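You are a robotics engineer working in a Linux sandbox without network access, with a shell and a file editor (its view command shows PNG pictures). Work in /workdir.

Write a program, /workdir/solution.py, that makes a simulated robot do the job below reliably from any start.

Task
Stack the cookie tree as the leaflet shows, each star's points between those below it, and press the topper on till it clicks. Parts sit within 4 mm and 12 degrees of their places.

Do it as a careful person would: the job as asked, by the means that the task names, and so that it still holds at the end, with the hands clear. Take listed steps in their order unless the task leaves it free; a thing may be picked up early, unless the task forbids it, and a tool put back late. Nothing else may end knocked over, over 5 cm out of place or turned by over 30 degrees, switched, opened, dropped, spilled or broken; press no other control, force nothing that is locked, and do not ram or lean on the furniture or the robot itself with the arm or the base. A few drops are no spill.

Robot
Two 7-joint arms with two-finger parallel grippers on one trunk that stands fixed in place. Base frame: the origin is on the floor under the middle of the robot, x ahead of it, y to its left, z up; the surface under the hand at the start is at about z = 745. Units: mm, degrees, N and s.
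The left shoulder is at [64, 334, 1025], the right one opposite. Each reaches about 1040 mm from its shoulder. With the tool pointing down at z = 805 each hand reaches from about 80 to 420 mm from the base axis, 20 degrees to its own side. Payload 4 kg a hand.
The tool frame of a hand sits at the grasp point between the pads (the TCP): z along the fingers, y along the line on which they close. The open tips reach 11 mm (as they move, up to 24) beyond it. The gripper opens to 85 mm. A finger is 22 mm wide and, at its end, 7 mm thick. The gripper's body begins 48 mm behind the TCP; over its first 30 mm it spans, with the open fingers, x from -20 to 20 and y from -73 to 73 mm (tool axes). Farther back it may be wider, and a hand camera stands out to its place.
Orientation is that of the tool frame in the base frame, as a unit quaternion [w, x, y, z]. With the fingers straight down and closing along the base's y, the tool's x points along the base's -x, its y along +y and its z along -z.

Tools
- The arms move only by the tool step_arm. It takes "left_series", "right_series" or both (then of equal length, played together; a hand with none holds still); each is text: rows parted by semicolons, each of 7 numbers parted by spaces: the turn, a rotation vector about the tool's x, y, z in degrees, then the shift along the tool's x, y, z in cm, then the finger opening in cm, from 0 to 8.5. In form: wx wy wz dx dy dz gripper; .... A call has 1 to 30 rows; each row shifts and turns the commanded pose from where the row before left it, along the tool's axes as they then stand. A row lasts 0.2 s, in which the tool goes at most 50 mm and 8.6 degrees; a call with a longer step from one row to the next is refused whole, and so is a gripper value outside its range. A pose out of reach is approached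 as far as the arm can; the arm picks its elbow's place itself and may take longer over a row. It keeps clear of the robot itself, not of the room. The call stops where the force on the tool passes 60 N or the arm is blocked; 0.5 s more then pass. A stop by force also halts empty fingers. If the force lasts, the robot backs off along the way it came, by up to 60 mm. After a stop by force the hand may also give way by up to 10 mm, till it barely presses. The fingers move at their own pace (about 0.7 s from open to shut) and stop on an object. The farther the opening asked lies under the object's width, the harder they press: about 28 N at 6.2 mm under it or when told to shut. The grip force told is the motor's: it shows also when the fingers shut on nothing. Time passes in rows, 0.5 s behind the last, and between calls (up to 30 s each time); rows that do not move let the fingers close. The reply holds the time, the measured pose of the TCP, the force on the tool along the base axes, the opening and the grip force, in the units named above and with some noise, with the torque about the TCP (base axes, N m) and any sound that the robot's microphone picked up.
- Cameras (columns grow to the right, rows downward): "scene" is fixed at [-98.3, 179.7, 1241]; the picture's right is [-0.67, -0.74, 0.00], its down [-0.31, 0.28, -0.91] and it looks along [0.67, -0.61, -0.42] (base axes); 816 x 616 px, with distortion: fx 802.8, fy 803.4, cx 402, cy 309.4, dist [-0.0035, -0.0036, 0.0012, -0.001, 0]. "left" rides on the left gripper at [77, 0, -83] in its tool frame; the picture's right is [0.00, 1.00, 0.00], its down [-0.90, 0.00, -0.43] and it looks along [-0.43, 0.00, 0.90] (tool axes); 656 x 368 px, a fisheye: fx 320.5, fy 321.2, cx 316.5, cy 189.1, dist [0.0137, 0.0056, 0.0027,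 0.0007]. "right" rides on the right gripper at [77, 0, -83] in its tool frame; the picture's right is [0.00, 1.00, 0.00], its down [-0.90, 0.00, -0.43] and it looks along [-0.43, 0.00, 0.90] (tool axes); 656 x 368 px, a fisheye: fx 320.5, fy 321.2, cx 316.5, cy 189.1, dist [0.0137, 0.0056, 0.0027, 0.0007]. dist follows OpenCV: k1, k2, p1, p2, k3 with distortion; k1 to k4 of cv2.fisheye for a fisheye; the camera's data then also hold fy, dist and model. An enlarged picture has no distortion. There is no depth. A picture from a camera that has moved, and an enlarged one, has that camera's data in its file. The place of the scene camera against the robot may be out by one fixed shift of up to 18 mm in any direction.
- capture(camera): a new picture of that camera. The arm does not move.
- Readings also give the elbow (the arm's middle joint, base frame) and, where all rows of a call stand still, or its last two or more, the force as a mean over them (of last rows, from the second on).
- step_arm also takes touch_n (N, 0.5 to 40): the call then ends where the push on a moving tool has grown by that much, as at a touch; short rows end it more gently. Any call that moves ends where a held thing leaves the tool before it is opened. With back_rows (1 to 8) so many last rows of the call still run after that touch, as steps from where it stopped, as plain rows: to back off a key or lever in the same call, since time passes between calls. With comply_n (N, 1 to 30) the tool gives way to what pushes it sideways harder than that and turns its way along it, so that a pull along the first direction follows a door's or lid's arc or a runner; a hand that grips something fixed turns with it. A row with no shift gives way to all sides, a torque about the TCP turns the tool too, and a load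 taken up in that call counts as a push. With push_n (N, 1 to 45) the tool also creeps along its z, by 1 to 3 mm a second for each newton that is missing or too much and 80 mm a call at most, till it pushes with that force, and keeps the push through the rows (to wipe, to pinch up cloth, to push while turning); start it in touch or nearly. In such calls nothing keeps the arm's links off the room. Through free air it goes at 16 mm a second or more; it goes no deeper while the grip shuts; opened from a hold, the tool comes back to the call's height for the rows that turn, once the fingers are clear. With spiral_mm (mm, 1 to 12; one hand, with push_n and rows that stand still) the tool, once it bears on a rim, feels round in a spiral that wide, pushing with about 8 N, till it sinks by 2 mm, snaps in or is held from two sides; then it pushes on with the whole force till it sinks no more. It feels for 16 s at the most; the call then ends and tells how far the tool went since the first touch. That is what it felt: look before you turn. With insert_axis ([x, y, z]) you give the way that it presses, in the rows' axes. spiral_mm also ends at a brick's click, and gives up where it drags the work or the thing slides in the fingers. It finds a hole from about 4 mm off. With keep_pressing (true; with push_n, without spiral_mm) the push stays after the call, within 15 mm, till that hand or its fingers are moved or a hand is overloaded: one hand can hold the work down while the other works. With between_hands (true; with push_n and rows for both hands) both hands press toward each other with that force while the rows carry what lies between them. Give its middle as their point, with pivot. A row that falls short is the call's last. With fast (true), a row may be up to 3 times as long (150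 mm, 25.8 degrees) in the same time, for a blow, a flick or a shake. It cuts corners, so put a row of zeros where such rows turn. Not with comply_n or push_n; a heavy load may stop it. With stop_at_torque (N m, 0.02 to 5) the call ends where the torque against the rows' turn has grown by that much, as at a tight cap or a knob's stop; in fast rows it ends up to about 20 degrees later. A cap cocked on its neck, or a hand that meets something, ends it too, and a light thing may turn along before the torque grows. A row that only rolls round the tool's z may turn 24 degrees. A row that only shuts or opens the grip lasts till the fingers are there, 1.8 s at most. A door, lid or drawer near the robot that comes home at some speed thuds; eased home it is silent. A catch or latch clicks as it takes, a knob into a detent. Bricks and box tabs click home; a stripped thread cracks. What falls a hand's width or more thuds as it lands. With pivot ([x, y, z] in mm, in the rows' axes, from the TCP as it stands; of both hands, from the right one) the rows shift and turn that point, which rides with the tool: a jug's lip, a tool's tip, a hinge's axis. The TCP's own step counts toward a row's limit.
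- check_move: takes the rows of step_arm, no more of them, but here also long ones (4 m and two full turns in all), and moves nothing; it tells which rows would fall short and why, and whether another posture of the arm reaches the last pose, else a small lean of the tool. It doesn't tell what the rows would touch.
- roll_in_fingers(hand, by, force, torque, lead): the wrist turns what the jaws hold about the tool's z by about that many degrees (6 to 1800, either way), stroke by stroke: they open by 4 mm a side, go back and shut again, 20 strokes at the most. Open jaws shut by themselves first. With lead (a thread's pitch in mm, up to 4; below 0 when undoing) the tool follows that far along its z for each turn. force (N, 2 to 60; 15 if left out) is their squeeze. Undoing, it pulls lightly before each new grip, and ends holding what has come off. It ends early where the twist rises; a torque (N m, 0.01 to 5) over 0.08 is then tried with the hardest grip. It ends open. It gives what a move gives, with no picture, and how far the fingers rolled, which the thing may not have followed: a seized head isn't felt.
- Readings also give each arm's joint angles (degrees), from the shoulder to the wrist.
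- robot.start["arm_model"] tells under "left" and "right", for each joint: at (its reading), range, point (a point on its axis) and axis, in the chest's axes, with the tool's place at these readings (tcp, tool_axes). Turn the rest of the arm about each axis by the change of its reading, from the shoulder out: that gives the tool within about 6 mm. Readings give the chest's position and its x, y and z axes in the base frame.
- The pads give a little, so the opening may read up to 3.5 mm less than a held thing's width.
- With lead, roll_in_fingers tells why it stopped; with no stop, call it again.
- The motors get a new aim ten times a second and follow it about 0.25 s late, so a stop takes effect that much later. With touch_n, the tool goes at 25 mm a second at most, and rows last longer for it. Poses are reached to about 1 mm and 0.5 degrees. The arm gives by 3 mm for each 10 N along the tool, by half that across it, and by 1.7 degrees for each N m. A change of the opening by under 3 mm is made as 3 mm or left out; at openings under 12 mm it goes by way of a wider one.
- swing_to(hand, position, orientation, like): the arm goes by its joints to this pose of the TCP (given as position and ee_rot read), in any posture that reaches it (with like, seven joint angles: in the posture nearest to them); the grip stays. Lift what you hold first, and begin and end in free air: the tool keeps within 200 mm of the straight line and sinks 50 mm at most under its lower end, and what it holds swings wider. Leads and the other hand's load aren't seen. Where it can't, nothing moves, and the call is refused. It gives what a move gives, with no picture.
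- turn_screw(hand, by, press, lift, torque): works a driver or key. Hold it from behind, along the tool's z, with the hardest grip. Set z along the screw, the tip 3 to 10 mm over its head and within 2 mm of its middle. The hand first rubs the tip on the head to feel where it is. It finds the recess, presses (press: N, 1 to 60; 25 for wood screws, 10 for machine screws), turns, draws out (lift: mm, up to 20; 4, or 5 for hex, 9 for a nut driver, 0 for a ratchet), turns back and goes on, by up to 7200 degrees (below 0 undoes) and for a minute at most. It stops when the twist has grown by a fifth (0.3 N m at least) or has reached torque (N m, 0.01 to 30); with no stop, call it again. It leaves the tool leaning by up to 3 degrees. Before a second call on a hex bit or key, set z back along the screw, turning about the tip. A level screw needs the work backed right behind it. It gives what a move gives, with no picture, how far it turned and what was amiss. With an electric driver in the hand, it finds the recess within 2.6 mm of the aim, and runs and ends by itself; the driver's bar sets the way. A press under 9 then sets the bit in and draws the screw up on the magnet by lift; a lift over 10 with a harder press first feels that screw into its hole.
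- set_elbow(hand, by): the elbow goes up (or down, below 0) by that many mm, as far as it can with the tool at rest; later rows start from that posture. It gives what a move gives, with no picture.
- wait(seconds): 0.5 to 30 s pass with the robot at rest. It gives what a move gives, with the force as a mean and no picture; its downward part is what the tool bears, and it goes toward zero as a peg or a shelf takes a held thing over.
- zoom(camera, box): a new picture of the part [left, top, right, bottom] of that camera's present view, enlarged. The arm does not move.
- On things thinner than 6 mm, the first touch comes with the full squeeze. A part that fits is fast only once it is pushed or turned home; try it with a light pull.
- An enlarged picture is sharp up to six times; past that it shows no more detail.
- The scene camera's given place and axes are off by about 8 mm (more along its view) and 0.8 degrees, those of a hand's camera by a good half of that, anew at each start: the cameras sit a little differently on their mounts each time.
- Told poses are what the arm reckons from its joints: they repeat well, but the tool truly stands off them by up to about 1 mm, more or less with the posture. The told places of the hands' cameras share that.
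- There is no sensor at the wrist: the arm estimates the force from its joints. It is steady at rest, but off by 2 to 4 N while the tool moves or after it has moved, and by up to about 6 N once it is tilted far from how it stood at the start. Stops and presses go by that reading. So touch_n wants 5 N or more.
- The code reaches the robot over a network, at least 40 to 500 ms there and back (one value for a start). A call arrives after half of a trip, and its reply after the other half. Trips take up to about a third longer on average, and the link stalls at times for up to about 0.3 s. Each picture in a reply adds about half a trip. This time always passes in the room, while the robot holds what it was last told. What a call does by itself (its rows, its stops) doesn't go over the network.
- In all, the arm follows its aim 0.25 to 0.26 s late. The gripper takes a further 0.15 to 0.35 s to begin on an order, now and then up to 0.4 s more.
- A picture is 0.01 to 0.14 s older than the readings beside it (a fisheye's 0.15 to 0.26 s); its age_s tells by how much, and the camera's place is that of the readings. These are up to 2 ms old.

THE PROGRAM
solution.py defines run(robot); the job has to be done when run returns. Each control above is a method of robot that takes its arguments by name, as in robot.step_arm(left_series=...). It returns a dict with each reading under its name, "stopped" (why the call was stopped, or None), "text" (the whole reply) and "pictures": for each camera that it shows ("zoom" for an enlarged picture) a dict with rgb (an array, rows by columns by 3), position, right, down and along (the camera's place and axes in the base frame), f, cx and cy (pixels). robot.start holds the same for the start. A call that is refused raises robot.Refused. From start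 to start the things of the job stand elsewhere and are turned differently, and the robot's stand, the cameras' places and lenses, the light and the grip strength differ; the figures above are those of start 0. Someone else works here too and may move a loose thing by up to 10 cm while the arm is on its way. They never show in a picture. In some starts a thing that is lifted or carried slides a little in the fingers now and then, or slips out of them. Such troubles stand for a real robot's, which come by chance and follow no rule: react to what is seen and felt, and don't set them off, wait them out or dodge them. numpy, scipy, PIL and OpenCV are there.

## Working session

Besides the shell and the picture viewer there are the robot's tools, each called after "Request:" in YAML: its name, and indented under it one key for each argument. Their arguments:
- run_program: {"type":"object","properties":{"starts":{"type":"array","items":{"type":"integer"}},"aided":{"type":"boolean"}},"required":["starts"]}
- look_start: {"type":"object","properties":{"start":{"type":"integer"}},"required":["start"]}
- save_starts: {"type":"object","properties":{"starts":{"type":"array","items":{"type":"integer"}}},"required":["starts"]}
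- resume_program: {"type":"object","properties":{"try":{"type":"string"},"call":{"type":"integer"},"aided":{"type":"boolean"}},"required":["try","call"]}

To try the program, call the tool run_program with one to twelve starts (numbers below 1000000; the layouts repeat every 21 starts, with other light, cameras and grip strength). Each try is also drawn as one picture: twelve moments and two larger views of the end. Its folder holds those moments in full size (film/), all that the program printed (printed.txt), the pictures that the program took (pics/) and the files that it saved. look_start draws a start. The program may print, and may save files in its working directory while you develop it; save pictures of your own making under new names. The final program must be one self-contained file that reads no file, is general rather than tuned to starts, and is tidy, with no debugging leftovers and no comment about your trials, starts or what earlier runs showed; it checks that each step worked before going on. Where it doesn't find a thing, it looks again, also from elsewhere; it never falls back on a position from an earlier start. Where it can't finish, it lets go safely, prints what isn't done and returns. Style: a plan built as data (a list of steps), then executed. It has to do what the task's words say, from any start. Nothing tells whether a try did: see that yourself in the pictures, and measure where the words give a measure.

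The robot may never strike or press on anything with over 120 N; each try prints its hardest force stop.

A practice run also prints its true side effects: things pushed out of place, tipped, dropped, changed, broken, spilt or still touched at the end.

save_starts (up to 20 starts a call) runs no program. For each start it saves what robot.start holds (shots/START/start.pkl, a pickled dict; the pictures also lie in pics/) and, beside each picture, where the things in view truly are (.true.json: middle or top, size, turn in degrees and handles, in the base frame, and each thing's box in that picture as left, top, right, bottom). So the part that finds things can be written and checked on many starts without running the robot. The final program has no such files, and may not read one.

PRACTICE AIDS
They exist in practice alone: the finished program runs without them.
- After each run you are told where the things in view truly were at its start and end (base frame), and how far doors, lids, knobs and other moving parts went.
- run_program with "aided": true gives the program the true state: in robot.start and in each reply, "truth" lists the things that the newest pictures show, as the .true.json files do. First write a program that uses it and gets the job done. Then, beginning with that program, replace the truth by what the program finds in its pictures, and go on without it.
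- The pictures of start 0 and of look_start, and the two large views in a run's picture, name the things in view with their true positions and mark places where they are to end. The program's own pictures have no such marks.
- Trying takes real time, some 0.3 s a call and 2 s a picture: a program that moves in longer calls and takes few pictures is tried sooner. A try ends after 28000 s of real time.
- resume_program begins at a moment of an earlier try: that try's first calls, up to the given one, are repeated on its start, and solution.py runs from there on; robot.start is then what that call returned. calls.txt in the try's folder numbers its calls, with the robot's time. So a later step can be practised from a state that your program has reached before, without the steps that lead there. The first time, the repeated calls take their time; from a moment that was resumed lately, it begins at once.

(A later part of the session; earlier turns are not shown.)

```bash
cd /workdir && cat src/a_geometry.py src/b_shapes.py src/c_vision.py
```

```text
"""Stacks the cookie tree with the right arm, guided by that hand's camera.

Lengths are in mm, angles in degrees, forces in N. A pose is a 4 x 4 matrix in the base frame.
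"""
from collections import namedtuple
from copy import copy
from dataclasses import dataclass
from functools import cached_property, lru_cache
from itertools import cycle, product

import cv2
import numpy as np
from scipy.ndimage import gaussian_filter1d, maximum_filter1d
from scipy.spatial.transform import Rotation

# ---------------------------------------------------------------- poses

X, Y, UP = np.eye(3)
inverse, length = np.linalg.inv, np.linalg.norm


def unit(vectors):
    return vectors / (length(vectors, axis=-1, keepdims=True) + 1e-12)


def wrap(angle, period=360):
    return (angle + period / 2) % period - period / 2


def turn(vector):
    return Rotation.from_rotvec(np.asarray(vector, float), degrees=True).as_matrix()


def turn_vector(axes):
    return Rotation.from_matrix(axes).as_rotvec(degrees=True)


def bearing(vector):
    return np.degrees(np.arctan2(vector[1], vector[0]))


def heading(angle):
    return turn(UP * angle)[:, 0]


def pose(position=(0, 0, 0), axes=np.eye(3)):
    frame = np.eye(4)
    frame[:3, :3], frame[:3, 3] = axes, position
    return frame


def upright(position, yaw=0):
    return pose(position, turn(UP * yaw))


def placed(frame, points):
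    return np.asarray(points, float) @ frame[:3, :3].T + frame[:3, 3]


def shifted(frame, shift):
    return pose(frame[:3, 3] + shift, frame[:3, :3])


def nudged(frame, step, axes=np.eye(3)):
    """The frame shifted by step[:3] and turned about its origin by step[3:], both along axes."""
    return pose(frame[:3, 3] + axes @ step[:3], turn(axes @ step[3:]) @ frame[:3, :3])


def blend(first, second, share):
    way = np.append(second[:3, 3] - first[:3, 3], turn_vector(second[:3, :3] @ first[:3, :3].T))
    return nudged(first, share * way)


def raised(frame, height):
    """The frame lifted to the height, unless it is higher already."""
    return shifted(frame, UP * max(0, height - frame[2, 3]))


def apart(first, second):
    return length(first[:3, 3] - second[:3, 3])


def lean(frame):
    return np.degrees(np.arccos(np.clip(frame[2, 2], -1, 1)))


def yaw_of(frame):
    return bearing(frame[:3, 1]) - 90


def pointing(azimuth, tilt):
    """Tool axes with the fingers tilted toward azimuth and the camera behind them."""
    return turn(UP * azimuth) @ turn(Y * (180 - tilt))


def grid(*ranges):
    return np.stack(np.meshgrid(*ranges, indexing='ij'), -1).reshape(-1, len(ranges)).astype(float)


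def circle(radius, height, count=60):
    angles = np.arange(count) * 2 * np.pi / count
    return np.column_stack([radius * np.cos(angles), radius * np.sin(angles), np.full(count, height)])


def lathed(*profile):
    return np.vstack([circle(radius, height) for radius, height in profile])


def box_points(middle, half, gap=6):
    """Points all over the faces of a box."""
    points = grid(*[np.linspace(-1, 1, int(2 * side / gap) + 2) for side in half])
    return points[abs(points).max(1) == 1] * half + middle


# ---------------------------------------------------------------- shapes of the things

TABLE = 745.
BOARD_HALF = np.array([135., 130., 5.])
RISER_RADIUS, RISER_HEIGHT = 14., 6.
STAND_RADIUS, STAND_HEIGHT, DOWEL_LENGTH = 70., 22., 152.
LEAFLET_WIDTH, LEAFLET_HEIGHT, LEAFLET_LEAN = 420., 297., 28.
TIP_HEIGHT = TABLE + STAND_HEIGHT + DOWEL_LENGTH


def silhouette(solids, eye, count):
    """Points and tangents of the outer contour of a union of convex solids, seen from `eye`."""
    along = unit(np.vstack(solids).mean(0) - eye)
    aside = unit(np.cross(along, np.eye(3)[abs(along).argmin()]))
    basis = np.array([aside, np.cross(along, aside)]).T

    def flat(points):
        return (points - eye) @ basis / ((points - eye) @ along)[:, None] * length(eye)

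    hulls = [solid[cv2.convexHull(flat(solid).astype(np.float32), returnPoints=False)[:, 0]] for solid in solids]
    sides = [np.roll(flat(hull), -1, 0) - flat(hull) for hull in hulls]
    gap = sum(length(side, axis=1).sum() for side in sides) / count
    contours = []
    for index, (hull, side) in enumerate(zip(hulls, sides)):
        ends = np.append(0, np.cumsum(length(side, axis=1)))
        marks = np.interp(np.arange(gap / 2, ends[-1], gap), ends, np.arange(len(ends)))
        corner = marks.astype(int)
        edges = (np.roll(hull, -1, 0) - hull)[corner]
        points = hull[corner] + edges * (marks - corner)[:, None]
        outside = flat(points) + .4 * unit(side[corner])[:, ::-1] * [1, -1]
        free = np.ones(len(points), bool)
        for other in set(range(len(hulls))) - {index}:
            offsets = outside[:, None] - flat(hulls[other])
            free &= (sides[other][:, 0] * offsets[..., 1] < sides[other][:, 1] * offsets[..., 0]).any(1)
        contours.append(np.hstack([points, unit(edges)])[free])
    return np.hsplit(np.vstack(contours), 2)


def rim(radius, height, count):
    points = circle(radius, height, count)
    return points, unit(np.cross(UP, points))


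def line(start, end, count):
    return np.linspace(start, end, count), np.tile(unit(np.subtract(end, start)), (count, 1))


def joined(*outlines):
    return [np.vstack(part) for part in zip(*outlines)]


class Shape:
    """A thing made of convex solids, known by its silhouette. `marks` are further shapes on it."""
    channel, marks, soft = 'colour', (), False

    def __init__(self, *solids, detail=140):
        self.solids, self.detail = solids, detail

    def outline(self, eye):
        return silhouette(self.solids, eye, self.detail)


class Icing:
    """The green top of a star cookie; the origin is the middle of the cookie's underside."""
    channel, soft = 'green', True
    TOP, FOOT, HOLE = 11.0, 10.15, 5.2
    PEARL = lathed((2.1, 11), (1.9, 11.8), (1, 12.6))[::3]

    def __init__(self, apex, notch, pearls):
        middles = circle(pearls, 0, 6)
        self.marks = [Shape(*[self.PEARL + middle for middle in middles], detail=200)]
        corners = circle(1, 0, 12) * np.tile([apex, notch], 6)[:, None]
        sides = np.roll(corners, -1, 0) - corners
        shares = np.linspace(.1, .9, 12)
        points = (corners[:, None] + sides[:, None] * shares[:, None]).reshape(-1, 3)
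        clear = (length(points[:, None] - middles, axis=2).min(1) > 3.8) & (length(points, axis=1) < apex - 5)
        self.points, self.tangents = points[clear], np.repeat(unit(sides), len(shares), 0)[clear]

    def outline(self, eye):
        hole, around = rim(self.HOLE, 0, 12)
        points, tangents = joined((self.points, self.tangents), (hole, -around))
        facing = (np.cross(tangents, UP) * (eye - points)).sum(1) > 0
        return points + np.where(facing, self.FOOT, self.TOP)[:, None] * UP, -tangents


class Mint(Shape):
    """A ring with rounded rims; the origin is its middle."""
    RADIUS, HEIGHT, ROUND, HOLE = 12.49, 12.0, 2.0, 4.9

    def __init__(self):
        quarter = np.radians([0, 30, 60, 90])
        radii = self.RADIUS - self.ROUND * (1 - np.cos(quarter))
        heights = self.HEIGHT / 2 - self.ROUND * (1 - np.sin(quarter))
        super().__init__(lathed(*zip(radii, heights), *zip(radii, -heights)))

    def outline(self, eye):
        """The silhouette and, of the face that is turned to the eye, the near lip of the hole."""
        side = np.sign(eye[2])
        steep = np.arctan2(abs(eye[2]) - self.HEIGHT / 2, length(eye[:2]))
        points, tangents = rim(self.HOLE + self.ROUND * (1 - np.sin(steep)),
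                               side * (self.HEIGHT / 2 - self.ROUND * (1 - np.cos(steep))), 60)
        near = (points[:, :2] @ unit(eye[:2]) > (2 if steep < 1.2 else -9)) & (steep > .2)
        return joined(super().outline(eye), (points[near], tangents[near]))


def spike(count, apex, notch, blunt):
    """The corners of one blunted point of a star."""
    foot = notch * heading(180 / count)[:2]
    half = np.array([foot, [apex, 0] + (foot - [apex, 0]) * blunt / (apex - foot[0])])
    return np.vstack([half, half[::-1] * [1, -1]])


def all_round(count, points):
    return [placed(upright((0, 0, 0), 360 * k / count), points) for k in range(count)]


def prism(corners, *layers):
    """A solid between the corners and the axis, built of layers (height, how far drawn in)."""
    inward = np.array([[.9, .7], [1.6, .3], [1.6, -.3], [.9, -.7]])
    return np.vstack([np.insert(np.vstack([corners - inward * inset, [0, 0]]), 2, height, 1) for height, inset in layers])


class Cookie(Shape):
    """A star cookie without its icing; the origin is the middle of its underside."""
    THICKNESS = 9.8

    def __init__(self, radius):
        corners = spike(6, 1.02 * radius + 2, .466 * radius + 2, .02 * radius + 3.8)
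        super().__init__(*all_round(6, prism(corners, (0, 0), (self.THICKNESS, 0))), detail=200)
        flanks = [line(start, end, 10) for points in all_round(6, np.insert(corners, 2, 0, 1)) for start, end in (points[:2], points[2:])]
        self.inner = joined(rim(5, 0, 24), *[(points[1:-1], tangents[1:-1]) for points, tangents in flanks])

    def outline(self, eye):
        """The silhouette and, if the underside shows, its edges."""
        return joined(super().outline(eye), *[self.inner] * int(eye[2] < 0))


def topper_shape():
    """A star in the x-z plane on a round socket; the origin is the middle of the socket's mouth."""
    stood = pose(UP * 31.25, np.array([UP, X, Y]).T)
    star = all_round(5, prism(spike(5, 21, 10.15, .57), (-5, 1.4), (-4.2, 0), (4.2, 0), (5, 1.4)))
    socket = lathed((9.6, 0), (10.1, .5), (10.1, 16), (7, 20))
    return Shape(socket, *[placed(stood, solid) for solid in star], detail=360)


class Dowel(Shape):
    """The tip and the sides of the top `shown` mm of the dowel; the origin is the tip."""

    def __init__(self, shown):
        super().__init__(lathed((2.03, 0), (4.02, -4), (4.02, -shown)))
        self.shown = shown

    def outline(self, eye):
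        points, tangents = super().outline(eye)
        above_cut = points[:, 2] > .01 - self.shown
        return points[above_cut], tangents[above_cut]


class Lines:
    """A thing known by edges that show from any side."""
    channel, marks, soft = 'colour', (), False

    def __init__(self, *outlines):
        self.points, self.tangents = joined(*outlines)

    def outline(self, eye):
        return self.points, self.tangents


CORNERS = grid([-1, 1], [-1, 1], [-1, 1])
BOARD = Shape(CORNERS * BOARD_HALF)
RISER = lathed((RISER_RADIUS, 0), (RISER_RADIUS, RISER_HEIGHT))
STAND_SOLIDS = [lathed((4, 0), (4, -DOWEL_LENGTH)), lathed((STAND_RADIUS, 0), (STAND_RADIUS, STAND_HEIGHT)) - UP * (TIP_HEIGHT - TABLE)]
STAND = Lines(rim(STAND_RADIUS - 1, -DOWEL_LENGTH, 40), line(UP * -140, UP * -5, 10))
LEAFLET = Lines(line((0, -205, 0), (0, 205, 0), 24),
                *[line((0, y, 5), (0, y, 200), 12) for y in (-LEAFLET_WIDTH / 2, LEAFLET_WIDTH / 2)])
LEAFLET_STRIPS = [CORNERS * [3, LEAFLET_WIDTH / 2, 5] + UP * height for height in np.arange(5, LEAFLET_HEIGHT, 10)]


# ---------------------------------------------------------------- the hand, and the parts that it takes

WIDE_OPEN, FINGER_GAP = 85., 15.
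GRAZING = .17
HAND_BLOCKS = [((0, 0, -63), (22, 75, 15)), ((-43, 0, -105), (13, 18, 22)),
               ((80, 0, -104), (12, 15, 21)), ((85, 0, -114), (19, 15, 8)), ((59, 0, -158), (24, 48, 16))]

Grip = namedtuple('Grip', 'hand width squeeze cost stacks', defaults=[True])


@dataclass(eq=False)
class Kind:
    name: str
    shape: object    # what it is best measured by
    body: Shape
    radius: float
    foot: float      # height of the origin above the underside
    height: float    # what it adds to the tree
    rests: list      # ways in which it may lie on a spot
    falls: list      # further ways, once it has fallen
    turns: list      # turns that leave it looking the same
    grips: list

    def seen_as(self, frame, *eyes):
        """The shape to look for: its best one, unless that is an icing turned away or seen nearly edge-on."""
        steepness = unit(placed(inverse(frame), eyes) - UP * Icing.TOP)[:, 2].min()
        return self.shape if steepness > GRAZING else self.body


@dataclass(eq=False)
class Part:
    kind: Kind
    frame: np.ndarray

    @property
    def solids(self):
        return [placed(self.frame, solid) for solid in self.kind.body.solids]

    @property
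    def points(self):
        return np.vstack(self.solids)

    @property
    def middle(self):
        return (self.points.min(0) + self.points.max(0)) / 2

    @property
    def bottom(self):
        return self.points[:, 2].min()


@dataclass(eq=False)
class Hold(Part):
    """A part in the fingers: its frame is in the tool's axes, and `stretch` is how the grip deforms it."""
    grip: Grip
    stretch: tuple = (0, 0, 0)


def finger_reach(opening):
    """How far the finger tips stand out beyond the TCP."""
    return 24 - .935 * (57.15 - np.sqrt(57.15 ** 2 - (opening / 2 - 5.1) ** 2))


def finger_blocks(opening):
    """Middle and half size, in the tool frame, of both pads and of the links behind them."""
    tip, inner = finger_reach(opening), opening / 2
    blocks = [((0, inner + 3.8, tip - 19), (11, 3.6, 19)), ((0, inner + 14, tip - 42), (14, 9, 28)),
              ((0, inner / 2 + 14, -58), (20, inner / 2 + 14, 12))]
    return [(np.multiply(middle, (1, side, 1)), np.array(half)) for middle, half in blocks for side in (-1, 1)]


@lru_cache
def hand_points(*openings):
    """Points over the whole hand, in the tool frame, with the fingers at each of the openings."""
    points = [box_points(*block) for block in HAND_BLOCKS]
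    points.append(lathed(*[(42, height) for height in range(-78, -310, -8)]))
    for opening in openings:
        fingers = np.vstack([box_points(*block, gap=4) for block in finger_blocks(opening)])
        rounded = (abs(fingers[:, 0]) > 10.9) & (fingers[:, 2] > finger_reach(opening) - .1)
        points.append(fingers - rounded[:, None] * np.sign(fingers) * [1.5, 0, 1.5])
    return np.vstack(points)


def pinch(point, tilt, width, inset=(0, 0)):
    """The hand's pose that has the point between its pads, so far inside their lowest corners (across, along)."""
    axes = pointing(0, tilt)
    return pose(point - axes @ [11 - inset[0], 0, finger_reach(width) - inset[1]], axes)


def mirrored(grips):
    """The grips with the camera on the far side: they reach farther out, but the camera would meet the dowel."""
    return [grip._replace(hand=grip.hand @ upright((0, 0, 0), 180), stacks=False) for grip in grips]


def laid(body, axes):
    """The pose in these axes in which the body rests on the origin."""
    points = np.vstack(body.solids) @ axes.T
    return pose(-np.append((points.min(0) + points.max(0))[:2] / 2, points[:, 2].min()), axes)


def star_kind(name, radius):
    """A star is held by two neighbouring points, which leaves its hole free for the dowel.

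    The further grips take one that has fallen, to lay it down afresh.
< truncated lines 398-447 >
..., 0, 0), yaw) for yaw in range(0, 180, 12)],
                falls=[laid(shape, turn(UP * yaw) @ turn(X * tilt) @ turn(UP * spin)) for yaw, tilt, spin in attitudes],
                turns=[upright((0, 0, 0), yaw) for yaw in (0, 180)], grips=faces + points + ends + mirrored([faces[1], points[0], *ends]))


STARS = [star_kind(name, radius) for name, radius in
         (('giant', 62.5), ('large', 55), ('broad', 47.5), ('medium', 40), ('small', 32.5), ('tiny', 26))]
MINT, TOPPER = mint_kind(), topper_kind()
STACK = [kind for star in STARS for kind in (star, MINT)] + [TOPPER]


# ---------------------------------------------------------------- pictures and model fitting

NEAR, FAR = (2, 1.2, .7, .5), (3, 2, 1.2, .7, .5)
VIEW_SLACK, EDGE_BIAS = .5, 1 / 2500
CLEAR_SIGHT, FAIR_SIGHT = .6, .45

Edges = namedtuple('Edges', 'view points pixels normals weights scale')
Fit = namedtuple('Fit', 'frame support stretch', defaults=[(0, 0, 0)])


def sample(image, pixels):
    pixels = np.nan_to_num(pixels).clip(-1e4, 1e4).astype(np.float32)
    return cv2.remap(image, pixels[..., 0], pixels[..., 1], cv2.INTER_LINEAR, borderMode=cv2.BORDER_REPLICATE)


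class Lens:
    """Projects points into a picture taken from the pose `camera`."""

    def __init__(self, picture, camera):
        self.camera = camera
        self.focal = np.array([picture['f'], picture.get('fy', picture['f'])])
        self.middle = np.array([picture['cx'], picture['cy']])
        self.size = np.array(picture['rgb'].shape[1::-1])
        self.bend = [*picture['dist'][::-1], 1] if picture.get('model') == 'fisheye' else None

    @property
    def eye(self):
        return self.camera[:3, 3]

    def project(self, points):
        local = (points - self.eye) @ self.camera[:3, :3]
        if self.bend is None:
            return local[..., :2] / np.maximum(local[..., 2:], 1) * self.focal + self.middle
        aside = length(local[..., :2], axis=-1, keepdims=True) + 1e-9
        angle = np.arctan2(aside, local[..., 2:])
        return local[..., :2] / aside * angle * np.polyval(self.bend, angle ** 2) * self.focal + self.middle

    def ray(self, pixel):
        flat = (pixel - self.middle) / self.focal
        if self.bend is not None:
            angle = bent = length(flat) + 1e-9
            for _ in range(5):
                angle = bent / np.polyval(self.bend, angle ** 2)
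            flat = flat / bent * np.tan(angle)
        return self.camera[:3, :3] @ np.append(flat, 1)

    def at_height(self, pixel, height):
        ray = self.ray(pixel)
        return self.eye + ray * (height - self.eye[2]) / ray[2]

    def pixels_per_mm(self, point):
        return length(np.diff(self.project(np.array([point, point + self.camera[:3, 0]])), axis=0))

    def frames(self, pixels, margin=3):
        return np.all((pixels > margin) & (pixels < self.size - 1 - margin), axis=-1)


class View(Lens):
    """A picture of the hand camera. The fingers, and any further blinds (frame, half size), block its sight."""

    def __init__(self, picture, told, correction, hand, opening):
        super().__init__(picture, told @ correction)
        self.told, self.hand = told, hand
        self.blinds = [(hand @ pose(middle), half + .2) for middle, half in finger_blocks(opening)]
        self.colour = picture['rgb'].astype(np.float32)
        self.fields, self.clear = {}, None

    def behind(self, solids):
        """The same view with the solids blocking its sight too."""
        view = copy(self)
        view.clear = self.clear_of(solids).astype(np.float32)
        return view

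    @cached_property
    def green(self):
        red, green, blue = cv2.split(cv2.GaussianBlur(self.colour, (0, 0), .5))
        return (300 * (green - red) / (red + green + blue + 30))[..., None]

    @cached_property
    def gold(self):
        _, green, blue = cv2.split(cv2.GaussianBlur(self.colour, (0, 0), 1))
        yellow = np.log((green + 8) / (blue + 8))
        return yellow - np.median(yellow)

    def shows(self, points):
        pixels = self.project(points)
        seen = self.frames(pixels)
        if self.clear is not None:
            seen &= sample(self.clear, pixels[None])[0] > .5
        for frame, half in self.blinds:
            eye = placed(inverse(frame), self.eye)
            way = placed(inverse(frame), points) - eye + 1e-9
            low, high = (-half - eye) / way, (half - eye) / way
            enters, leaves = np.minimum(low, high).max(-1), np.maximum(low, high).min(-1)
            seen &= ~((enters < leaves) & (enters < 1) & (leaves > 0))
        return seen

    def clear_of(self, solids):
        """The mask of the pixels that show neither the solids nor the fingers."""
        mask = np.ones(self.size[::-1], np.uint8)
        for solid in solids + [placed(frame, CORNERS * half) for frame, half in self.blinds]:
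            pixels = self.project(solid)
            if self.frames(pixels, -100).any():
                cv2.fillConvexPoly(mask, cv2.convexHull(pixels.round().astype(np.int32)), 0)
        return cv2.erode(mask, np.ones((7, 7))) > 0

    def gradient(self, channel):
        """Per pixel and colour the gradient as a complex number, and the level of its noise."""
        if channel not in self.fields:
            smooth = cv2.GaussianBlur(getattr(self, channel), (0, 0), .8)
            across, down = (np.atleast_3d(cv2.Sobel(smooth, -1, *order, scale=1 / 8)) for order in ((1, 0), (0, 1)))
            slope = across + 1j * down
            self.fields[channel] = slope, max(.6, float(np.percentile(length(slope, axis=2), 35)))
        return self.fields[channel]

    def directions(self, channel, blur):
        """Edge directions (as doubled angles), near 1 in size on an edge whatever its contrast."""
        key = channel, round(blur, 1)
        if key not in self.fields:
            slope, noise = self.gradient(channel)
            field = (slope ** 2).sum(2) / ((abs(slope) ** 2).sum(2) + (3 * noise) ** 2)
            self.fields[key] = cv2.GaussianBlur(np.dstack([field.real, field.imag]), (0, 0), blur)
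        return self.fields[key]

    def outline(self, points, tangents):
        """Pixels and unit normals of an outline, as complex numbers for the normals."""
        pixels = self.project(points)
        along = unit(self.project(points + .2 * tangents) - pixels)
        return pixels, along[..., 0] * 1j - along[..., 1]


def visible_outline(shape, frame, view):
    own, tangents = shape.outline(placed(inverse(frame), view.eye))
    points = placed(frame, own)
    seen = view.shows(points)
    return own[seen], *view.outline(points[seen], tangents[seen] @ frame[:3, :3].T)


def find_edges(shape, frame, view, reach):
    """For each point of the shape's outline the best edge within `reach` across it."""
    own, pixels, normals = visible_outline(shape, frame, view)
    scale = view.pixels_per_mm(frame[:3, 3])
    normals = np.column_stack([normals.real, normals.imag])
    if not len(own):
        return Edges(view, own, pixels, normals, np.zeros(0), scale)
    reach = max(reach * scale, 2)
    across = np.arange(-np.ceil(reach) - 3, np.ceil(reach) + 3.1, .5)
    line = pixels[:, None] + across[:, None] * normals[:, None]
    along = normals[:, None, ::-1] * [1, -1] * np.clip(.25 * scale, .4, 2)
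    image = getattr(view, shape.channel)
    profile = np.mean([np.atleast_3d(sample(image, line + k * along)) for k in range(-2, 3)], 0)
    slope = 2 * gaussian_filter1d(profile, 1.8, axis=1, order=1, mode='nearest')
    slope = length(slope, axis=2) if shape.channel == 'colour' else np.maximum(slope[..., 0], 0)
    before, here, after = slope[:, :-2], slope[:, 1:-1], slope[:, 2:]
    noise = view.gradient(shape.channel)[1]
    strength = here ** 2 / (here ** 2 + (3 * noise) ** 2)
    across = across[1:-1]
    merit = strength * here ** .5 * np.exp(-(across / reach) ** 2) * (here >= before) * (here > after) * (abs(across) <= reach)
    best = np.arange(len(own)), merit.argmax(1)
    bend = np.minimum(before + after - 2 * here, -1e-6)[best]
    offset = across[best[1]] + np.clip(.25 * (before - after)[best] / bend, -.5, .5)
    return Edges(view, own, pixels + offset[:, None] * normals, normals, strength[best] * (merit[best] > 0), scale)


def misses(edges, frame):
    """How far, in mm, the outline's points lie off the edges found for them."""
    return ((edges.view.project(placed(frame, edges.points)) - edges.pixels) * edges.normals).sum(1) / edges.scale


def solve(errors, found, step, spread, reach):
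    """Robust least squares: the step, expected within `spread` of zero, that makes the errors least."""
    weights = np.concatenate([e.weights / (.4 ** 2 + (2 / e.scale) ** 2) for e in found])
    slack = np.concatenate([np.full(len(e.weights), max(reach / 2, 1 / e.scale)) for e in found])
    error, free = errors(step), np.eye(len(step))[np.flatnonzero(spread)]
    slopes = np.column_stack([(errors(step + .01 * unit_step) - error) * 100 for unit_step in free])
    prior, change = np.diag(1 / np.square(free @ spread)), np.zeros(len(free))
    for _ in range(6):
        weighted = slopes.T * weights / (1 + ((error + slopes @ change) / slack) ** 2) ** 2
        change = -np.linalg.solve(weighted @ slopes + prior, weighted @ error + prior @ free @ step)
    return step + change @ free


def support(edges, frame):
    """The share of the visible outline that lies on an edge."""
    hits = edges.weights * np.exp(-(misses(edges, frame) / max(.35, 1 / edges.scale)) ** 2)
    return hits.sum() / max(len(hits), 30)


def deformation(stretch):
    """A cookie narrowed in its plane along some line (the first two numbers) and grown all round, in per cent."""
    along, askew, grown = stretch
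    size = 100 + grown - np.hypot(np.hypot(along, askew), .3) + .3
    return pose(axes=np.array([[size + along, askew, 0], [askew, size - along, 0], 100 * UP]) / 100)


def refine(shape, guess, views, spread, axes=np.eye(3), reaches=NEAR, stretch=(0, 0, 0), give=(1, 1, 0)):
    """Fits the shape to the edges of the views; `spread` says how far it may shift and turn along the axes.

    The stretch of a soft shape may change by `give`. Blur may move all edges in or out a little,
    and all views but the last may be a little out of place.
    """
    def drawn(step):
        frame = nudged(guess, step[:6], axes) @ deformation(stretch + step[6:9])
        offsets = np.append(step[10:], [0, 0]).reshape(-1, 2)
        return [shifted(frame, view.camera[:3, :2] @ offset) for view, offset in zip(views, offsets)]

    def errors(step):
        return np.concatenate([misses(edges, frame) for edges, frame in zip(found, cycle(drawn(step)))]) + step[9]

    spread = np.hstack([spread, np.multiply(give, shape.soft), EDGE_BIAS * apart(guess, views[-1].camera),
                        np.full(2 * len(views) - 2, VIEW_SLACK)])
    step = np.zeros(len(spread))
    for reach in reaches:
        layers = [shape, *shape.marks] if reach < 2 else [shape]
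        found = [find_edges(layer, frame, view, reach) for layer in layers for view, frame in zip(views, drawn(step))]
        step = solve(errors, found, step, spread, reach).clip(-4 * spread, 4 * spread)
    agreement = np.mean([support(edges, frame) for edges, frame in zip(found, drawn(step))])
    return Fit(nudged(guess, step[:6], axes), agreement, stretch + step[6:9])


def slide(shape, guess, view, reach, level=True):
    """Slides the guess over the picture, at its height or its distance, to where its outline fits best."""
    _, pixels, normals = visible_outline(shape, guess, view)
    if len(pixels) < 20:
        return Fit(guess, 0)
    scale = view.pixels_per_mm(guess[:3, 3])
    blur = max(.7, round(max(.5, reach / 20 - .6) * scale, 0))
    steps = np.arange(0, reach * scale + blur, 1.4 * blur)
    shifts = grid(*[np.concatenate([-steps[:0:-1], steps])] * 2)
    pixels, normals = pixels[::2], normals[::2] ** 2
    spots = pixels + shifts[:, None]
    seen = sample(view.directions(shape.channel, blur), spots) * view.frames(spots)[..., None]
    scores = (seen[..., 0] @ normals.real + seen[..., 1] @ normals.imag) / len(pixels)
    pixel = view.project(guess[:3, 3]) + shifts[scores.argmax()]
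    ray = unit(view.ray(pixel))
    position = view.at_height(pixel, guess[2, 3]) if level and ray[2] < -.5 else view.eye + ray * length(guess[:3, 3] - view.eye)
    return Fit(pose(position, guess[:3, :3]), scores.max())


def best(fits):
    return max(fits, key=lambda fit: fit.support, default=Fit(None, 0))


def crossing(views, fits):
    """Where the lines of sight to the fits meet; where they hardly part, the fits' own depth decides."""
    matrix, sums = np.zeros((3, 3)), np.zeros(3)
    for view, fit in zip(views, fits):
        ray = unit(fit.frame[:3, 3] - view.eye)
        across = np.eye(3) - .998 * np.outer(ray, ray)
        matrix, sums = matrix + across, sums + across @ fit.frame[:3, 3]
    return np.linalg.solve(matrix, sums)


def candidates(shape, guesses, views, reach, tilt=6):
    """Looks for the shape within `reach` of each guess; fits the first and the likeliest to all the views."""
    first, *others = [[slide(shape, guess, view, reach) for view in views] for guess in guesses]
    others.sort(key=lambda fits: -sum(fit.support for fit in fits))
    return [refine(shape, pose(crossing(views, fits), fits[0].frame[:3, :3]), views, [3, 3, 3, tilt, tilt, 6], reaches=FAR)
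            for fits in (first, *others[:3 + len(others) // 50])]


def locate(shape, guesses, views, reach, tilt=6):
    return best(candidates(shape, guesses, views, reach, tilt))


def settled(shape, fit, views):
    """The fit made level, if it is nearly so and the views bear that out."""
    over = pose(axes=turn(X * 180 * (lean(fit.frame) > 90)))
    if lean(fit.frame @ over) > 6:
        return fit
    guess = upright(fit.frame[:3, 3], yaw_of(fit.frame @ over)) @ over
    level = refine(shape, guess, views, [2, 2, 2, 0, 0, 3], stretch=fit.stretch)
    return level if level.support > fit.support - .05 else fit


def calibrate(shape, guess, views):
    """The correction of the camera's told pose that makes all views agree on a star at its height."""
    fits = [locate(shape, [shifted(guess, UP * lift) for lift in (0, -7, 7, -14)], [view], 22) for view in views]
    good = [(fit, view) for fit, view in zip(fits, views) if fit.support > .6]
    found = [find_edges(layer, fit.frame, view, .5) for fit, view in good for layer in (shape, *shape.marks)]
    if len(good) < len(views) - 1:
        return None

    def errors(step):
        for edges in found:
            edges.view.camera = edges.view.told @ nudged(np.eye(4), step[:6])
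        return np.concatenate([misses(edges, nudged(guess, step[6:])) for edges in found])

    step = np.zeros(12)
    for reach in (60, 20, 6, 3, 3):
        step = solve(errors, found, step, [3, 3, 3, .3, .3, .3, 9, 9, 0, 6, 6, 5], reach)
    return nudged(np.eye(4), step[:6]) if np.median(abs(errors(step))) < 1 else None
```

```bash
cd /workdir && sed -n 280,343p src/b_shapes.py; cat src/d_detect.py src/e_arm.py
```

```text
def star_kind(name, radius):
    """A star is held by two neighbouring points, which leaves its hole free for the dowel.

    The further grips take one that has fallen, to lay it down afresh.
    """
    apex, notch, pearls, width = .989 * radius - .42, .466 * radius - .24, .7085 * radius + 2.82, radius + 2.6
    body, flip = Cookie(radius), pose(UP * Cookie.THICKNESS, turn(X * 180))
    tips, between = (-.866 * radius, 0, 5.5), upright((0, 0, 0), 30)
    grips = [Grip(between @ pinch(tips, 20, width, (6.07, 2.05)), width, 7, 0)]
    grips += [Grip(side @ between @ pinch(tips, tilt, width, inset), width, 7, cost, stacks=False)
              for side, cost in ((np.eye(4), 1), (flip, 0))
              for tilt, inset in ((40, (4, 2)), (47, (3.5, 2)), (70, (8, 5)), (90, (11, 7)))]
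    attitudes = np.vstack([grid([0], [0], range(0, 60, 6)), grid(range(0, 360, 60), [14], range(0, 60, 10)),
                           grid(range(0, 360, 30), [28], range(0, 60, 10)), grid(range(0, 360, 20), [45, 62, 76], [30]),
                           grid(range(0, 180, 12), [90], [30])])
    return Kind(f'{name} star', Icing(apex, notch, pearls), body, radius, 0, 10.8,
                rests=[upright((0, 0, 0), yaw) for yaw in range(0, 60, 6)],
                falls=[laid(body, turn(UP * yaw) @ turn(Y * (tilt + over)) @ turn(UP * spin))
                       for yaw, tilt, spin in attitudes for over in (0, 180)],
                turns=[upright((0, 0, 0), yaw) for yaw in range(0, 360, 60)], grips=grips + mirrored(grips[:3]))


def mint_kind():
    """A mint is held across its middle, with the hand leaning back from the dowel."""
    def grips(*tilts):
        return [Grip(pinch(((2.2 - (6 - lift) * np.cos(np.radians(tilt))) / np.sin(np.radians(tilt)), 0, lift - 6), tilt, 25),
                     25, 8, abs(tilt - 38) / 8 + 2 * (lift > 2)) for tilt in tilts for lift in (1.5, 3.5)]

    shape = Mint()
    leaning = [pose(UP * 12, turn(UP * yaw) @ turn(Y * tilt)) for tilt in (30, 48, 68) for yaw in range(0, 360, 24)]
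    standing = [pose(UP * 12.5, turn(UP * yaw) @ turn(Y * 90)) for yaw in range(0, 180, 18)]
    return Kind('mint', shape, shape, 12.5, 6, 12, rests=[pose(UP * 6), *leaning, *standing], falls=[],
                turns=[pose(axes=turn(X * flip) @ turn(UP * yaw)) for flip in (0, 180) for yaw in range(0, 360, 5)],
                grips=grips(22, 30, 38, 44, 50, 62, 75, 90) + mirrored(grips(38, 50, 62)))


def topper_kind():
    """The topper is held from above by the flat faces of its star.

    Further grips, on the faces or the side points, take one that is far out or has fallen, to stand it up afresh.
    Those by its two ends only bring it out into the open.
    """
    shape = topper_shape()
    faces = [Grip(pinch((-11, 0, 24), 0, 10), 10, 8, 0)]
    faces += [Grip(pinch(UP * 34, tilt, 10, (11, 6)), 10, 8, cost, stacks=False) for tilt, cost in ((32, 0), (-60, 3))]
    holds = [(90, 35, (11, 7), 2)] + [(spin, *hold) for spin in (84, 96) for hold in (
        (-62, (4, 2), 0), (-90, (11, 2.5), 2), (90, (11, 2.5), 8), (-132, (18, 2), 10), (132, (4, 2), 10))]
    points = [Grip(upright(UP * 37.6, spin) @ pinch(np.zeros(3), tilt, 39, inset), 39, 7, cost, stacks=False)
              for spin, tilt, inset, cost in holds]
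    ends = [Grip(upright(UP * 26, spin) @ pose(axes=turn(X * 90)) @ pinch(np.zeros(3), 0, 52, (inset, 1.5)), 52, 7, 18, stacks=False)
            for spin in range(0, 180, 15) for inset in (1.5, 20.5)]
    attitudes = np.vstack([grid(range(0, 360, 4), [98], [0]), grid(range(0, 360, 10), (82, 98, 116), (-27, 0, 27)),
                           grid(range(0, 360, 6), (75, 144), [90]), grid(range(0, 360, 10), (62, 90), (65, 90, 115))])
    return Kind('topper', shape, shape, 28, 0, 52, rests=[upright((0, 0, 0), yaw) for yaw in range(0, 180, 12)],
                falls=[laid(shape, turn(UP * yaw) @ turn(X * tilt) @ turn(UP * spin)) for yaw, tilt, spin in attitudes],
                turns=[upright((0, 0, 0), yaw) for yaw in (0, 180)], grips=faces + points + ends + mirrored([faces[1], points[0], *ends]))


STARS = [star_kind(name, radius) for name, radius in
         (('giant', 62.5), ('large', 55), ('broad', 47.5), ('medium', 40), ('small', 32.5), ('tiny', 26))]
MINT, TOPPER = mint_kind(), topper_kind()
STACK = [kind for star in STARS for kind in (star, MINT)] + [TOPPER]


# ---------------------------------------------------------------- finding things in wide pictures

WORK_AREA = np.array([[190., -1080.], [930., 120.]])
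TABLE_MIDDLE = np.array([540., -480., TABLE])


def in_work_area(points):
    """Whether the points are over the table, whose near left corner is cut off."""
    inside = np.all((points[..., :2] > WORK_AREA[0]) & (points[..., :2] < WORK_AREA[1]), axis=-1)
    return inside & (points[..., 1] < 1.5 * points[..., 0] - 480)


def table_grid(cell, height):
    xs, ys = (np.arange(low, high, cell) for low, high in WORK_AREA.T)
    return grid(xs, ys, [height]).reshape(len(xs), len(ys), 3)


def scan(shape, axes, spots, views):
    """Tries the shape in each of the axes at each spot, and gives the pose that most edges agree with."""
    fits = []
    for attitude in axes:
        points, tangents = spots[:, None] + shape.points @ attitude.T, shape.tangents @ attitude.T
        votes, seen = 0, 0
        for view in views:
            pixels, normals = view.outline(points, tangents)
            field, inside = sample(view.directions('colour', 2), pixels), view.frames(pixels)
            votes += ((field[..., 0] * (normals ** 2).real + field[..., 1] * (normals ** 2).imag) * inside).sum(1)
            seen += inside.sum(1)
        scores = votes / (seen + len(tangents))
        fits.append(Fit(pose(spots[scores.argmax()], attitude), scores.max()))
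    return best(fits)


def nearest_views(views, point, count=3):
    def worth(view):
        return view.shows(point + circle(70, 0, 12)).mean() * unit(view.eye - point)[2]
    return [view for view in sorted(views, key=worth)[-count:] if worth(view) > .15] or views


def find_stand(views, tree_tip=None):
    """The pose of the dowel's tip. A stand with parts on it is sought near where it was, and by its rim alone."""
    spots = grid(np.arange(340, 850, 6), np.arange(-950, 50, 6), [TIP_HEIGHT])
    if tree_tip is not None:
        spots = spots[length(spots - tree_tip, axis=1) < 130]
    rough = scan(STAND, [np.eye(3)], spots, views).frame
    views = nearest_views(views, rough[:3, 3] - UP * 100)
    fit = refine(STAND, rough, views, [9, 9, 0, 0, 0, 0], reaches=(6, 4, 3))
    if tree_tip is None:
        fit = refine(Dowel(DOWEL_LENGTH), fit.frame, views, [3, 3, 1, 0, 0, 0], reaches=(3, 2, 1))
    return fit


def find_leaflet(views):
    """The pose of the middle of the leaflet's lower edge."""
    axes = [turn(UP * yaw) @ turn(Y * LEAFLET_LEAN) for yaw in range(-9, 10, 3)]
    rough = scan(LEAFLET, axes, grid(np.arange(680, 920, 6), np.arange(-760, -140, 8), [TABLE + 2]), views).frame
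    views = nearest_views(views, rough[:3, 3])
    return refine(LEAFLET, rough, views, [9, 9, 1, 0, 2, 3], reaches=(10, 6, 4, 2))


def find_boards(views):
    """The poses of the two boards: the largest patches that are browner than the table."""
    cell = 4
    points = table_grid(cell, TABLE + 2 * BOARD_HALF[2])
    weights = np.array([view.shows(points) * unit(view.eye - points)[..., 2] ** 10 + 1e-9 for view in views])
    colours = np.array([sample(view.colour, view.project(points)) for view in views])
    brown = (np.log((colours[..., 1] + 5) / (colours[..., 2] + 5)) * weights).sum(0) / weights.sum(0)
    wood = np.clip((brown - np.percentile(brown, 40) - .1) / .15, 0, 1).astype(np.float32)
    offsets = grid(*[np.arange(-55, 56) * cell] * 2, [0])
    boards = []
    for _ in range(2):
        fits = []
        for yaw in range(0, 90, 3):
            out = abs(offsets @ turn(UP * yaw)).max(1).reshape(111, 111) - BOARD_HALF[:2].mean()
            scores = cv2.filter2D(wood, -1, (out < 0) - 1. * ((out > 0) & (out < 20)), borderType=cv2.BORDER_CONSTANT)
            spot = points[np.unravel_index(scores.argmax(), scores.shape)]
            fits.append(Fit(upright(spot - UP * BOARD_HALF[2], yaw), scores.max()))
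        rough = best(fits).frame
        near = nearest_views(views, rough[:3, 3], 4)
        boards.append(best(refine(BOARD, rough @ upright((0, 0, 0), yaw), near, [9, 9, .3, 0, 0, 4],
                                  reaches=(7, 5, 3, 2)) for yaw in (0, 90)))
        wood[abs(placed(inverse(rough), points)).max(2) < BOARD_HALF[0] + 5] = 0
    return boards


def distinct(spots, gap):
    """The places of the spots (score, place), the highest score first, without those near a better one."""
    kept = []
    for _, point in sorted(spots, key=lambda spot: -spot[0]):
        if all(length(point - other) > gap for other in kept):
            kept.append(point)
    return kept


def blobs(view, mask, height, smallest):
    """Area in square mm and place, at the given height, of each patch of the mask."""
    count, _, stats, middles = cv2.connectedComponentsWithStats(mask.astype(np.uint8))
    for index in range(1, count):
        if stats[index, cv2.CC_STAT_AREA] < 30 or unit(view.ray(middles[index]))[2] > -.5:
            continue
        point, right, down = (view.at_height(middles[index] + step, height) for step in ([0, 0], [1, 0], [0, 1]))
        area = stats[index, cv2.CC_STAT_AREA] * length(np.cross(right - point, down - point))
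        if area > smallest and in_work_area(point):
            yield area, point


def green_spots(views, known, radius):
    masks = [(view.green[..., 0] > 0) & view.clear_of(known) for view in views]
    return distinct([spot for view, mask in zip(views, masks) for spot in blobs(view, mask, TABLE + 27, 250)], .7 * radius)


def gold_spots(views, known, radius):
    masks = [(view.gold > .95) & view.clear_of(known) for view in views]
    return distinct([spot for view, mask in zip(views, masks) for spot in blobs(view, mask, TABLE + 30, 120)], 1.2 * radius)


def odd_spots(views, known, radius):
    """Places with sharp edges in all directions that the known solids do not account for."""
    def blurred(image, spread=4):
        return cv2.GaussianBlur(image.astype(np.float32), (0, 0), spread)

    cell = 3
    points, votes, weights = table_grid(cell, TABLE + 11), 0, .05
    for view in views:
        (slope, noise), clear, pixels = view.gradient('colour'), view.clear_of(known), view.project(points)
        faint = (3 * noise) ** 2 + (.08 * blurred(view.colour).mean(2)) ** 2
        field = clear * (slope ** 2).sum(2) / ((abs(slope) ** 2).sum(2) + faint)
        oddness = blurred(abs(field)) - np.hypot(blurred(field.real), blurred(field.imag))
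        weight = sample(blurred(clear) ** 2, pixels) * view.frames(pixels) * unit(view.eye - points)[..., 2] ** 2
        votes, weights = votes + weight * sample(oddness, pixels), weights + weight
    scores = blurred(votes / weights, radius / 2 / cell)
    within = in_work_area(points) & (length(points - TABLE_MIDDLE, axis=2) < 600)
    peaks = (scores == cv2.dilate(scores, np.ones((7, 7)))) & (scores > .05) & within
    return distinct(zip(scores[peaks], points[peaks]), 1.6 * radius)


def plain_side_shows(kind, frame, views):
    """Whether a view looks onto the underside of a star in this pose, and finds it not green."""
    view = min(views, key=lambda view: unit(placed(inverse(frame), view.eye))[2])
    face = view.project(placed(frame, circle(.35 * kind.radius, 0, 12)))
    return unit(placed(inverse(frame), view.eye))[2] < -GRAZING and np.median(sample(view.green, face[None])) < 0


def as_seen(tree, views):
    """The parts of the tree with each star turned as it now is, judged by what those above leave of it in sight."""
    parts = []
    for part in reversed(tree):
        if part.kind in STARS:
            covered = [view.behind([solid for other in parts for solid in other.solids]) for view in views]
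            fit = best(refine(part.kind.shape, part.frame @ upright((0, 0, 0), yaw), covered, [2, 2, .5, 0, 0, 3], reaches=FAR)
                       for yaw in range(-30, 30, 5))
            part = Part(part.kind, fit.frame) if fit.support > .3 else part
        parts.insert(0, part)
    return parts


def identify(kinds, ground, views):
    """The part of one of the kinds that the views show near this point of the ground, however it lies."""
    for fallen in (False, True):
        found = []
        for kind in kinds:
            guesses = [shifted(way, ground) for way in (kind.falls if fallen else kind.rests)]
            shapes = [kind.seen_as(guess, *[view.eye for view in views]) for guess in guesses]
            for shape in set(shapes):
                own = [guess for guess, other in zip(guesses, shapes) if other is shape]
                found += [(fit, kind, shape) for fit in candidates(shape, own, views, 22 + fallen * kind.radius / 4)
                          if fit.support > CLEAR_SIGHT and TABLE - 7 < Part(kind, fit.frame).bottom < ground[2] + 25
                          and (shape is kind.shape or plain_side_shows(kind, fit.frame, views))]
        if found:
            fit, kind, shape = max(found, key=lambda option: option[0].support)
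            return Part(kind, settled(shape, fit, views).frame)
    return None


# ---------------------------------------------------------------- the arm and its camera

SHOULDER = np.array([60., -335., 1025.])
UPPER_ARM, FOREARM, WRIST_TO_TCP = 420., 314., 309.5
MOST_STRAIN = 1.25
USUAL_JOINTS = [-20, 5, 0, 95, 0, 80, -110]

Posture = namedtuple('Posture', 'span bearing bend roll')


class Trouble(Exception):
    """Something did not go as it should; the step may be tried again."""


def posture(hand):
    """How the right arm, with its elbow up, stands to bring the hand to this pose."""
    wrist = placed(hand, UP * -WRIST_TO_TCP) - SHOULDER
    span, along = length(wrist), unit(wrist)
    cosine = min(1, (UPPER_ARM ** 2 + span ** 2 - FOREARM ** 2) / (2 * UPPER_ARM * span))
    elbow = UPPER_ARM * (cosine * along + np.sqrt(1 - cosine ** 2) * unit(UP - along * along[2]))
    forearm = unit(wrist - elbow) @ hand[:3, :3]
    return Posture(span, bearing(wrist), np.degrees(np.arccos(forearm[2])), bearing(forearm))


def strain(hand):
    """0 for an easy pose of the right arm; from 1 on a joint is too near its limit."""
    span, _, bend, roll = posture(hand)
    return max(0, (span - 665) / 52, (330 - span) / 65, (bend - 95) / 17, (28 - bend) / 18, (abs(roll) - 140) / 28)


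def lifted(hand, height):
    """The hand raised to the height, or as far toward it as the arm gets without stretching."""
    wrist = placed(hand, UP * -WRIST_TO_TCP) - SHOULDER
    return raised(hand, min(height, hand[2, 3] - wrist[2] + np.sqrt(max(0, 700 ** 2 - wrist[:2] @ wrist[:2]))))


def swing_between(start, goal):
    """The turn about the vertical from one pose to the other that keeps the wrist off its end stop."""
    before, after = posture(start), posture(goal)
    expected = after.roll - before.roll + after.bearing - before.bearing
    return expected + wrap(yaw_of(goal) - yaw_of(start) - expected)


def way(start, goal, swing=0, stride=40, twist=8):
    """Poses along the straight line to the goal, turning about the vertical by `swing` and for the rest."""
    rest = turn_vector((turn(UP * swing) @ start[:3, :3]).T @ goal[:3, :3])
    count = int(max(apart(start, goal) / stride, (abs(swing) + length(rest)) / twist)) + 1
    return [pose(start[:3, 3] + share * (goal - start)[:3, 3], turn(UP * swing * share) @ start[:3, :3] @ turn(rest * share))
            for share in np.arange(1, count + 1) / count]


def eased(hand):
    """The pose with the fingers straight down, drawn in to where the wrist can turn freely."""
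    out = (hand[:3, 3] - SHOULDER) * [1, 1, 0]
    return pose(hand[:3, 3] - unit(out) * max(0, length(out) - 480), pointing(yaw_of(hand), 0))


def through(knots, stride, twist):
    return knots[:1] + [step for leg in zip(knots, knots[1:]) for step in way(*leg, swing_between(*leg), stride, twist)]


class Arm:
    """One arm, moved through poses. `hand` is where it is, `aim` where it was last sent."""

    def __init__(self, robot, side):
        self.robot, self.side = robot, side
        self.sounds = ''
        self.read(robot.start)
        self.aim, self.grip = self.hand, WIDE_OPEN

    def read(self, reply):
        axes = Rotation.from_quat(np.roll(reply[f'{self.side}_ee_rot'], -1)).as_matrix()
        self.hand = pose(reply[f'{self.side}_position'], axes)
        self.opening, self.joints = reply[f'{self.side}_opening'], reply[f'{self.side}_joint angles']
        self.sounds += str(reply.get('heard') or '')

    @property
    def turned_over(self):
        """Whether the upper arm has passed through the upright into its mirrored posture, which reaches less."""
        return self.joints[1] < -10 and abs(self.joints[2]) > 90

    def turn_back(self):
        """Swings into the usual posture, with the hand staying where it is."""
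        rotation = np.roll(Rotation.from_matrix(self.aim[:3, :3]).as_quat(), 1)
        self.read(self.robot.swing_to(hand=self.side, position=self.aim[:3, 3].tolist(), orientation=rotation.tolist(),
                                      like=USUAL_JOINTS))
        self.aim = self.hand

    def series(self, poses):
        steps = [inverse(before) @ after for before, after in zip([self.aim, *poses], poses)]
        rows = [(*turn_vector(step[:3, :3]), *step[:3, 3] / 10, self.grip / 10) for step in steps]
        return {f'{self.side}_series': '; '.join(' '.join(f'{value:.4f}' for value in row) for row in rows)}

    def follow(self, poses, **options):
        """Runs through the poses, and tells why if it did not get to their end."""
        for first in range(0, len(poses), 30):
            batch = poses[first:first + 30]
            reply = self.robot.step_arm(**self.series(batch), **options)
            self.read(reply)
            if reply['stopped'] or apart(self.hand, batch[-1]) > 7:
                self.aim = self.hand
                return reply['stopped'] or 'the arm fell short'
            self.aim = blend(batch[-1], self.hand, .25)
        return None

    def move(self, *poses, **options):
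        stopped = self.follow([*poses, poses[-1]], **options)
        if stopped:
            raise Trouble(stopped)

    def glide(self, goal, stride=25):
        self.move(*way(self.aim, goal, stride=stride, twist=5))

    def feel(self, goal, force=8, stride=10):
        """Goes to the goal slowly, and tells whether a touch ended the move early."""
        return bool(self.follow(way(self.aim, goal, stride=stride, twist=2) + [goal], touch_n=force))

    def home_in(self, goal):
        """A short move whose remaining error the next move makes up for in full."""
        self.glide(goal, stride=4)
        self.aim = self.hand

        self.grip = min(opening, WIDE_OPEN)
        self.follow([self.aim])

    def press(self, force):
        """Pushes along the fingers with the force, and eases off again."""
        for push in (force, 5):
            self.follow([self.aim] * 6, push_n=push)
        self.aim = self.hand

    def reaches(self, poses):
        thinned = poses[::-1][::len(poses) // 12 + 1][::-1]
        return 'fall short' not in self.robot.check_move(**self.series(thinned))['text']


class Camera:
    """The camera on an arm's hand; `correction` takes its told pose to its true one."""

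    def __init__(self, arm):
        self.arm, self.picture = arm, arm.robot.start['pictures'][arm.side]
        self.told_mount, self.count = inverse(arm.hand) @ self.told(self.picture), 0
        self.correction = np.eye(4)

    @staticmethod
    def told(picture):
        axes = np.column_stack([picture[name] for name in ('right', 'down', 'along')])
        return pose(picture['position'], Rotation.from_matrix(axes).as_matrix())

    @property
    def mount(self):
        return self.told_mount @ self.correction

    @property
    def eye(self):
        return self.mount[:3, 3]

    def view(self, picture):
        told = self.told(picture)
        self.count += 1
        self.told_mount = blend(self.told_mount, inverse(self.arm.hand) @ told, 1 / self.count)
        return View(picture, told, self.correction, told @ inverse(self.told_mount), self.arm.opening)

    def capture(self):
        return self.view(self.arm.robot.capture(camera=self.arm.side)['pictures'][self.arm.side])

    def zoom(self, points, margin):
        """An enlarged picture of the points and of `margin` mm around them."""
        lens, middle = Lens(self.picture, self.arm.hand @ self.mount), np.mean(points, 0)
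        pixels = lens.project(points)
        half = max(55, np.ptp(pixels, axis=0).max() / 2 + margin * lens.pixels_per_mm(middle))
        half = np.minimum(half, lens.size / 2)
        centre = np.clip((pixels.min(0) + pixels.max(0)) / 2, half, lens.size - half)
        box = [int(value) for value in (*(centre - half), *(centre + half))]
        return self.view(self.arm.robot.zoom(camera=self.arm.side, box=box)['pictures']['zoom'])

    def facing(self, point, axes, distance):
        """The hand's pose, in these axes, that has the point in the middle of the picture."""
        return pose(point - axes @ placed(self.mount, UP * distance), axes)
```

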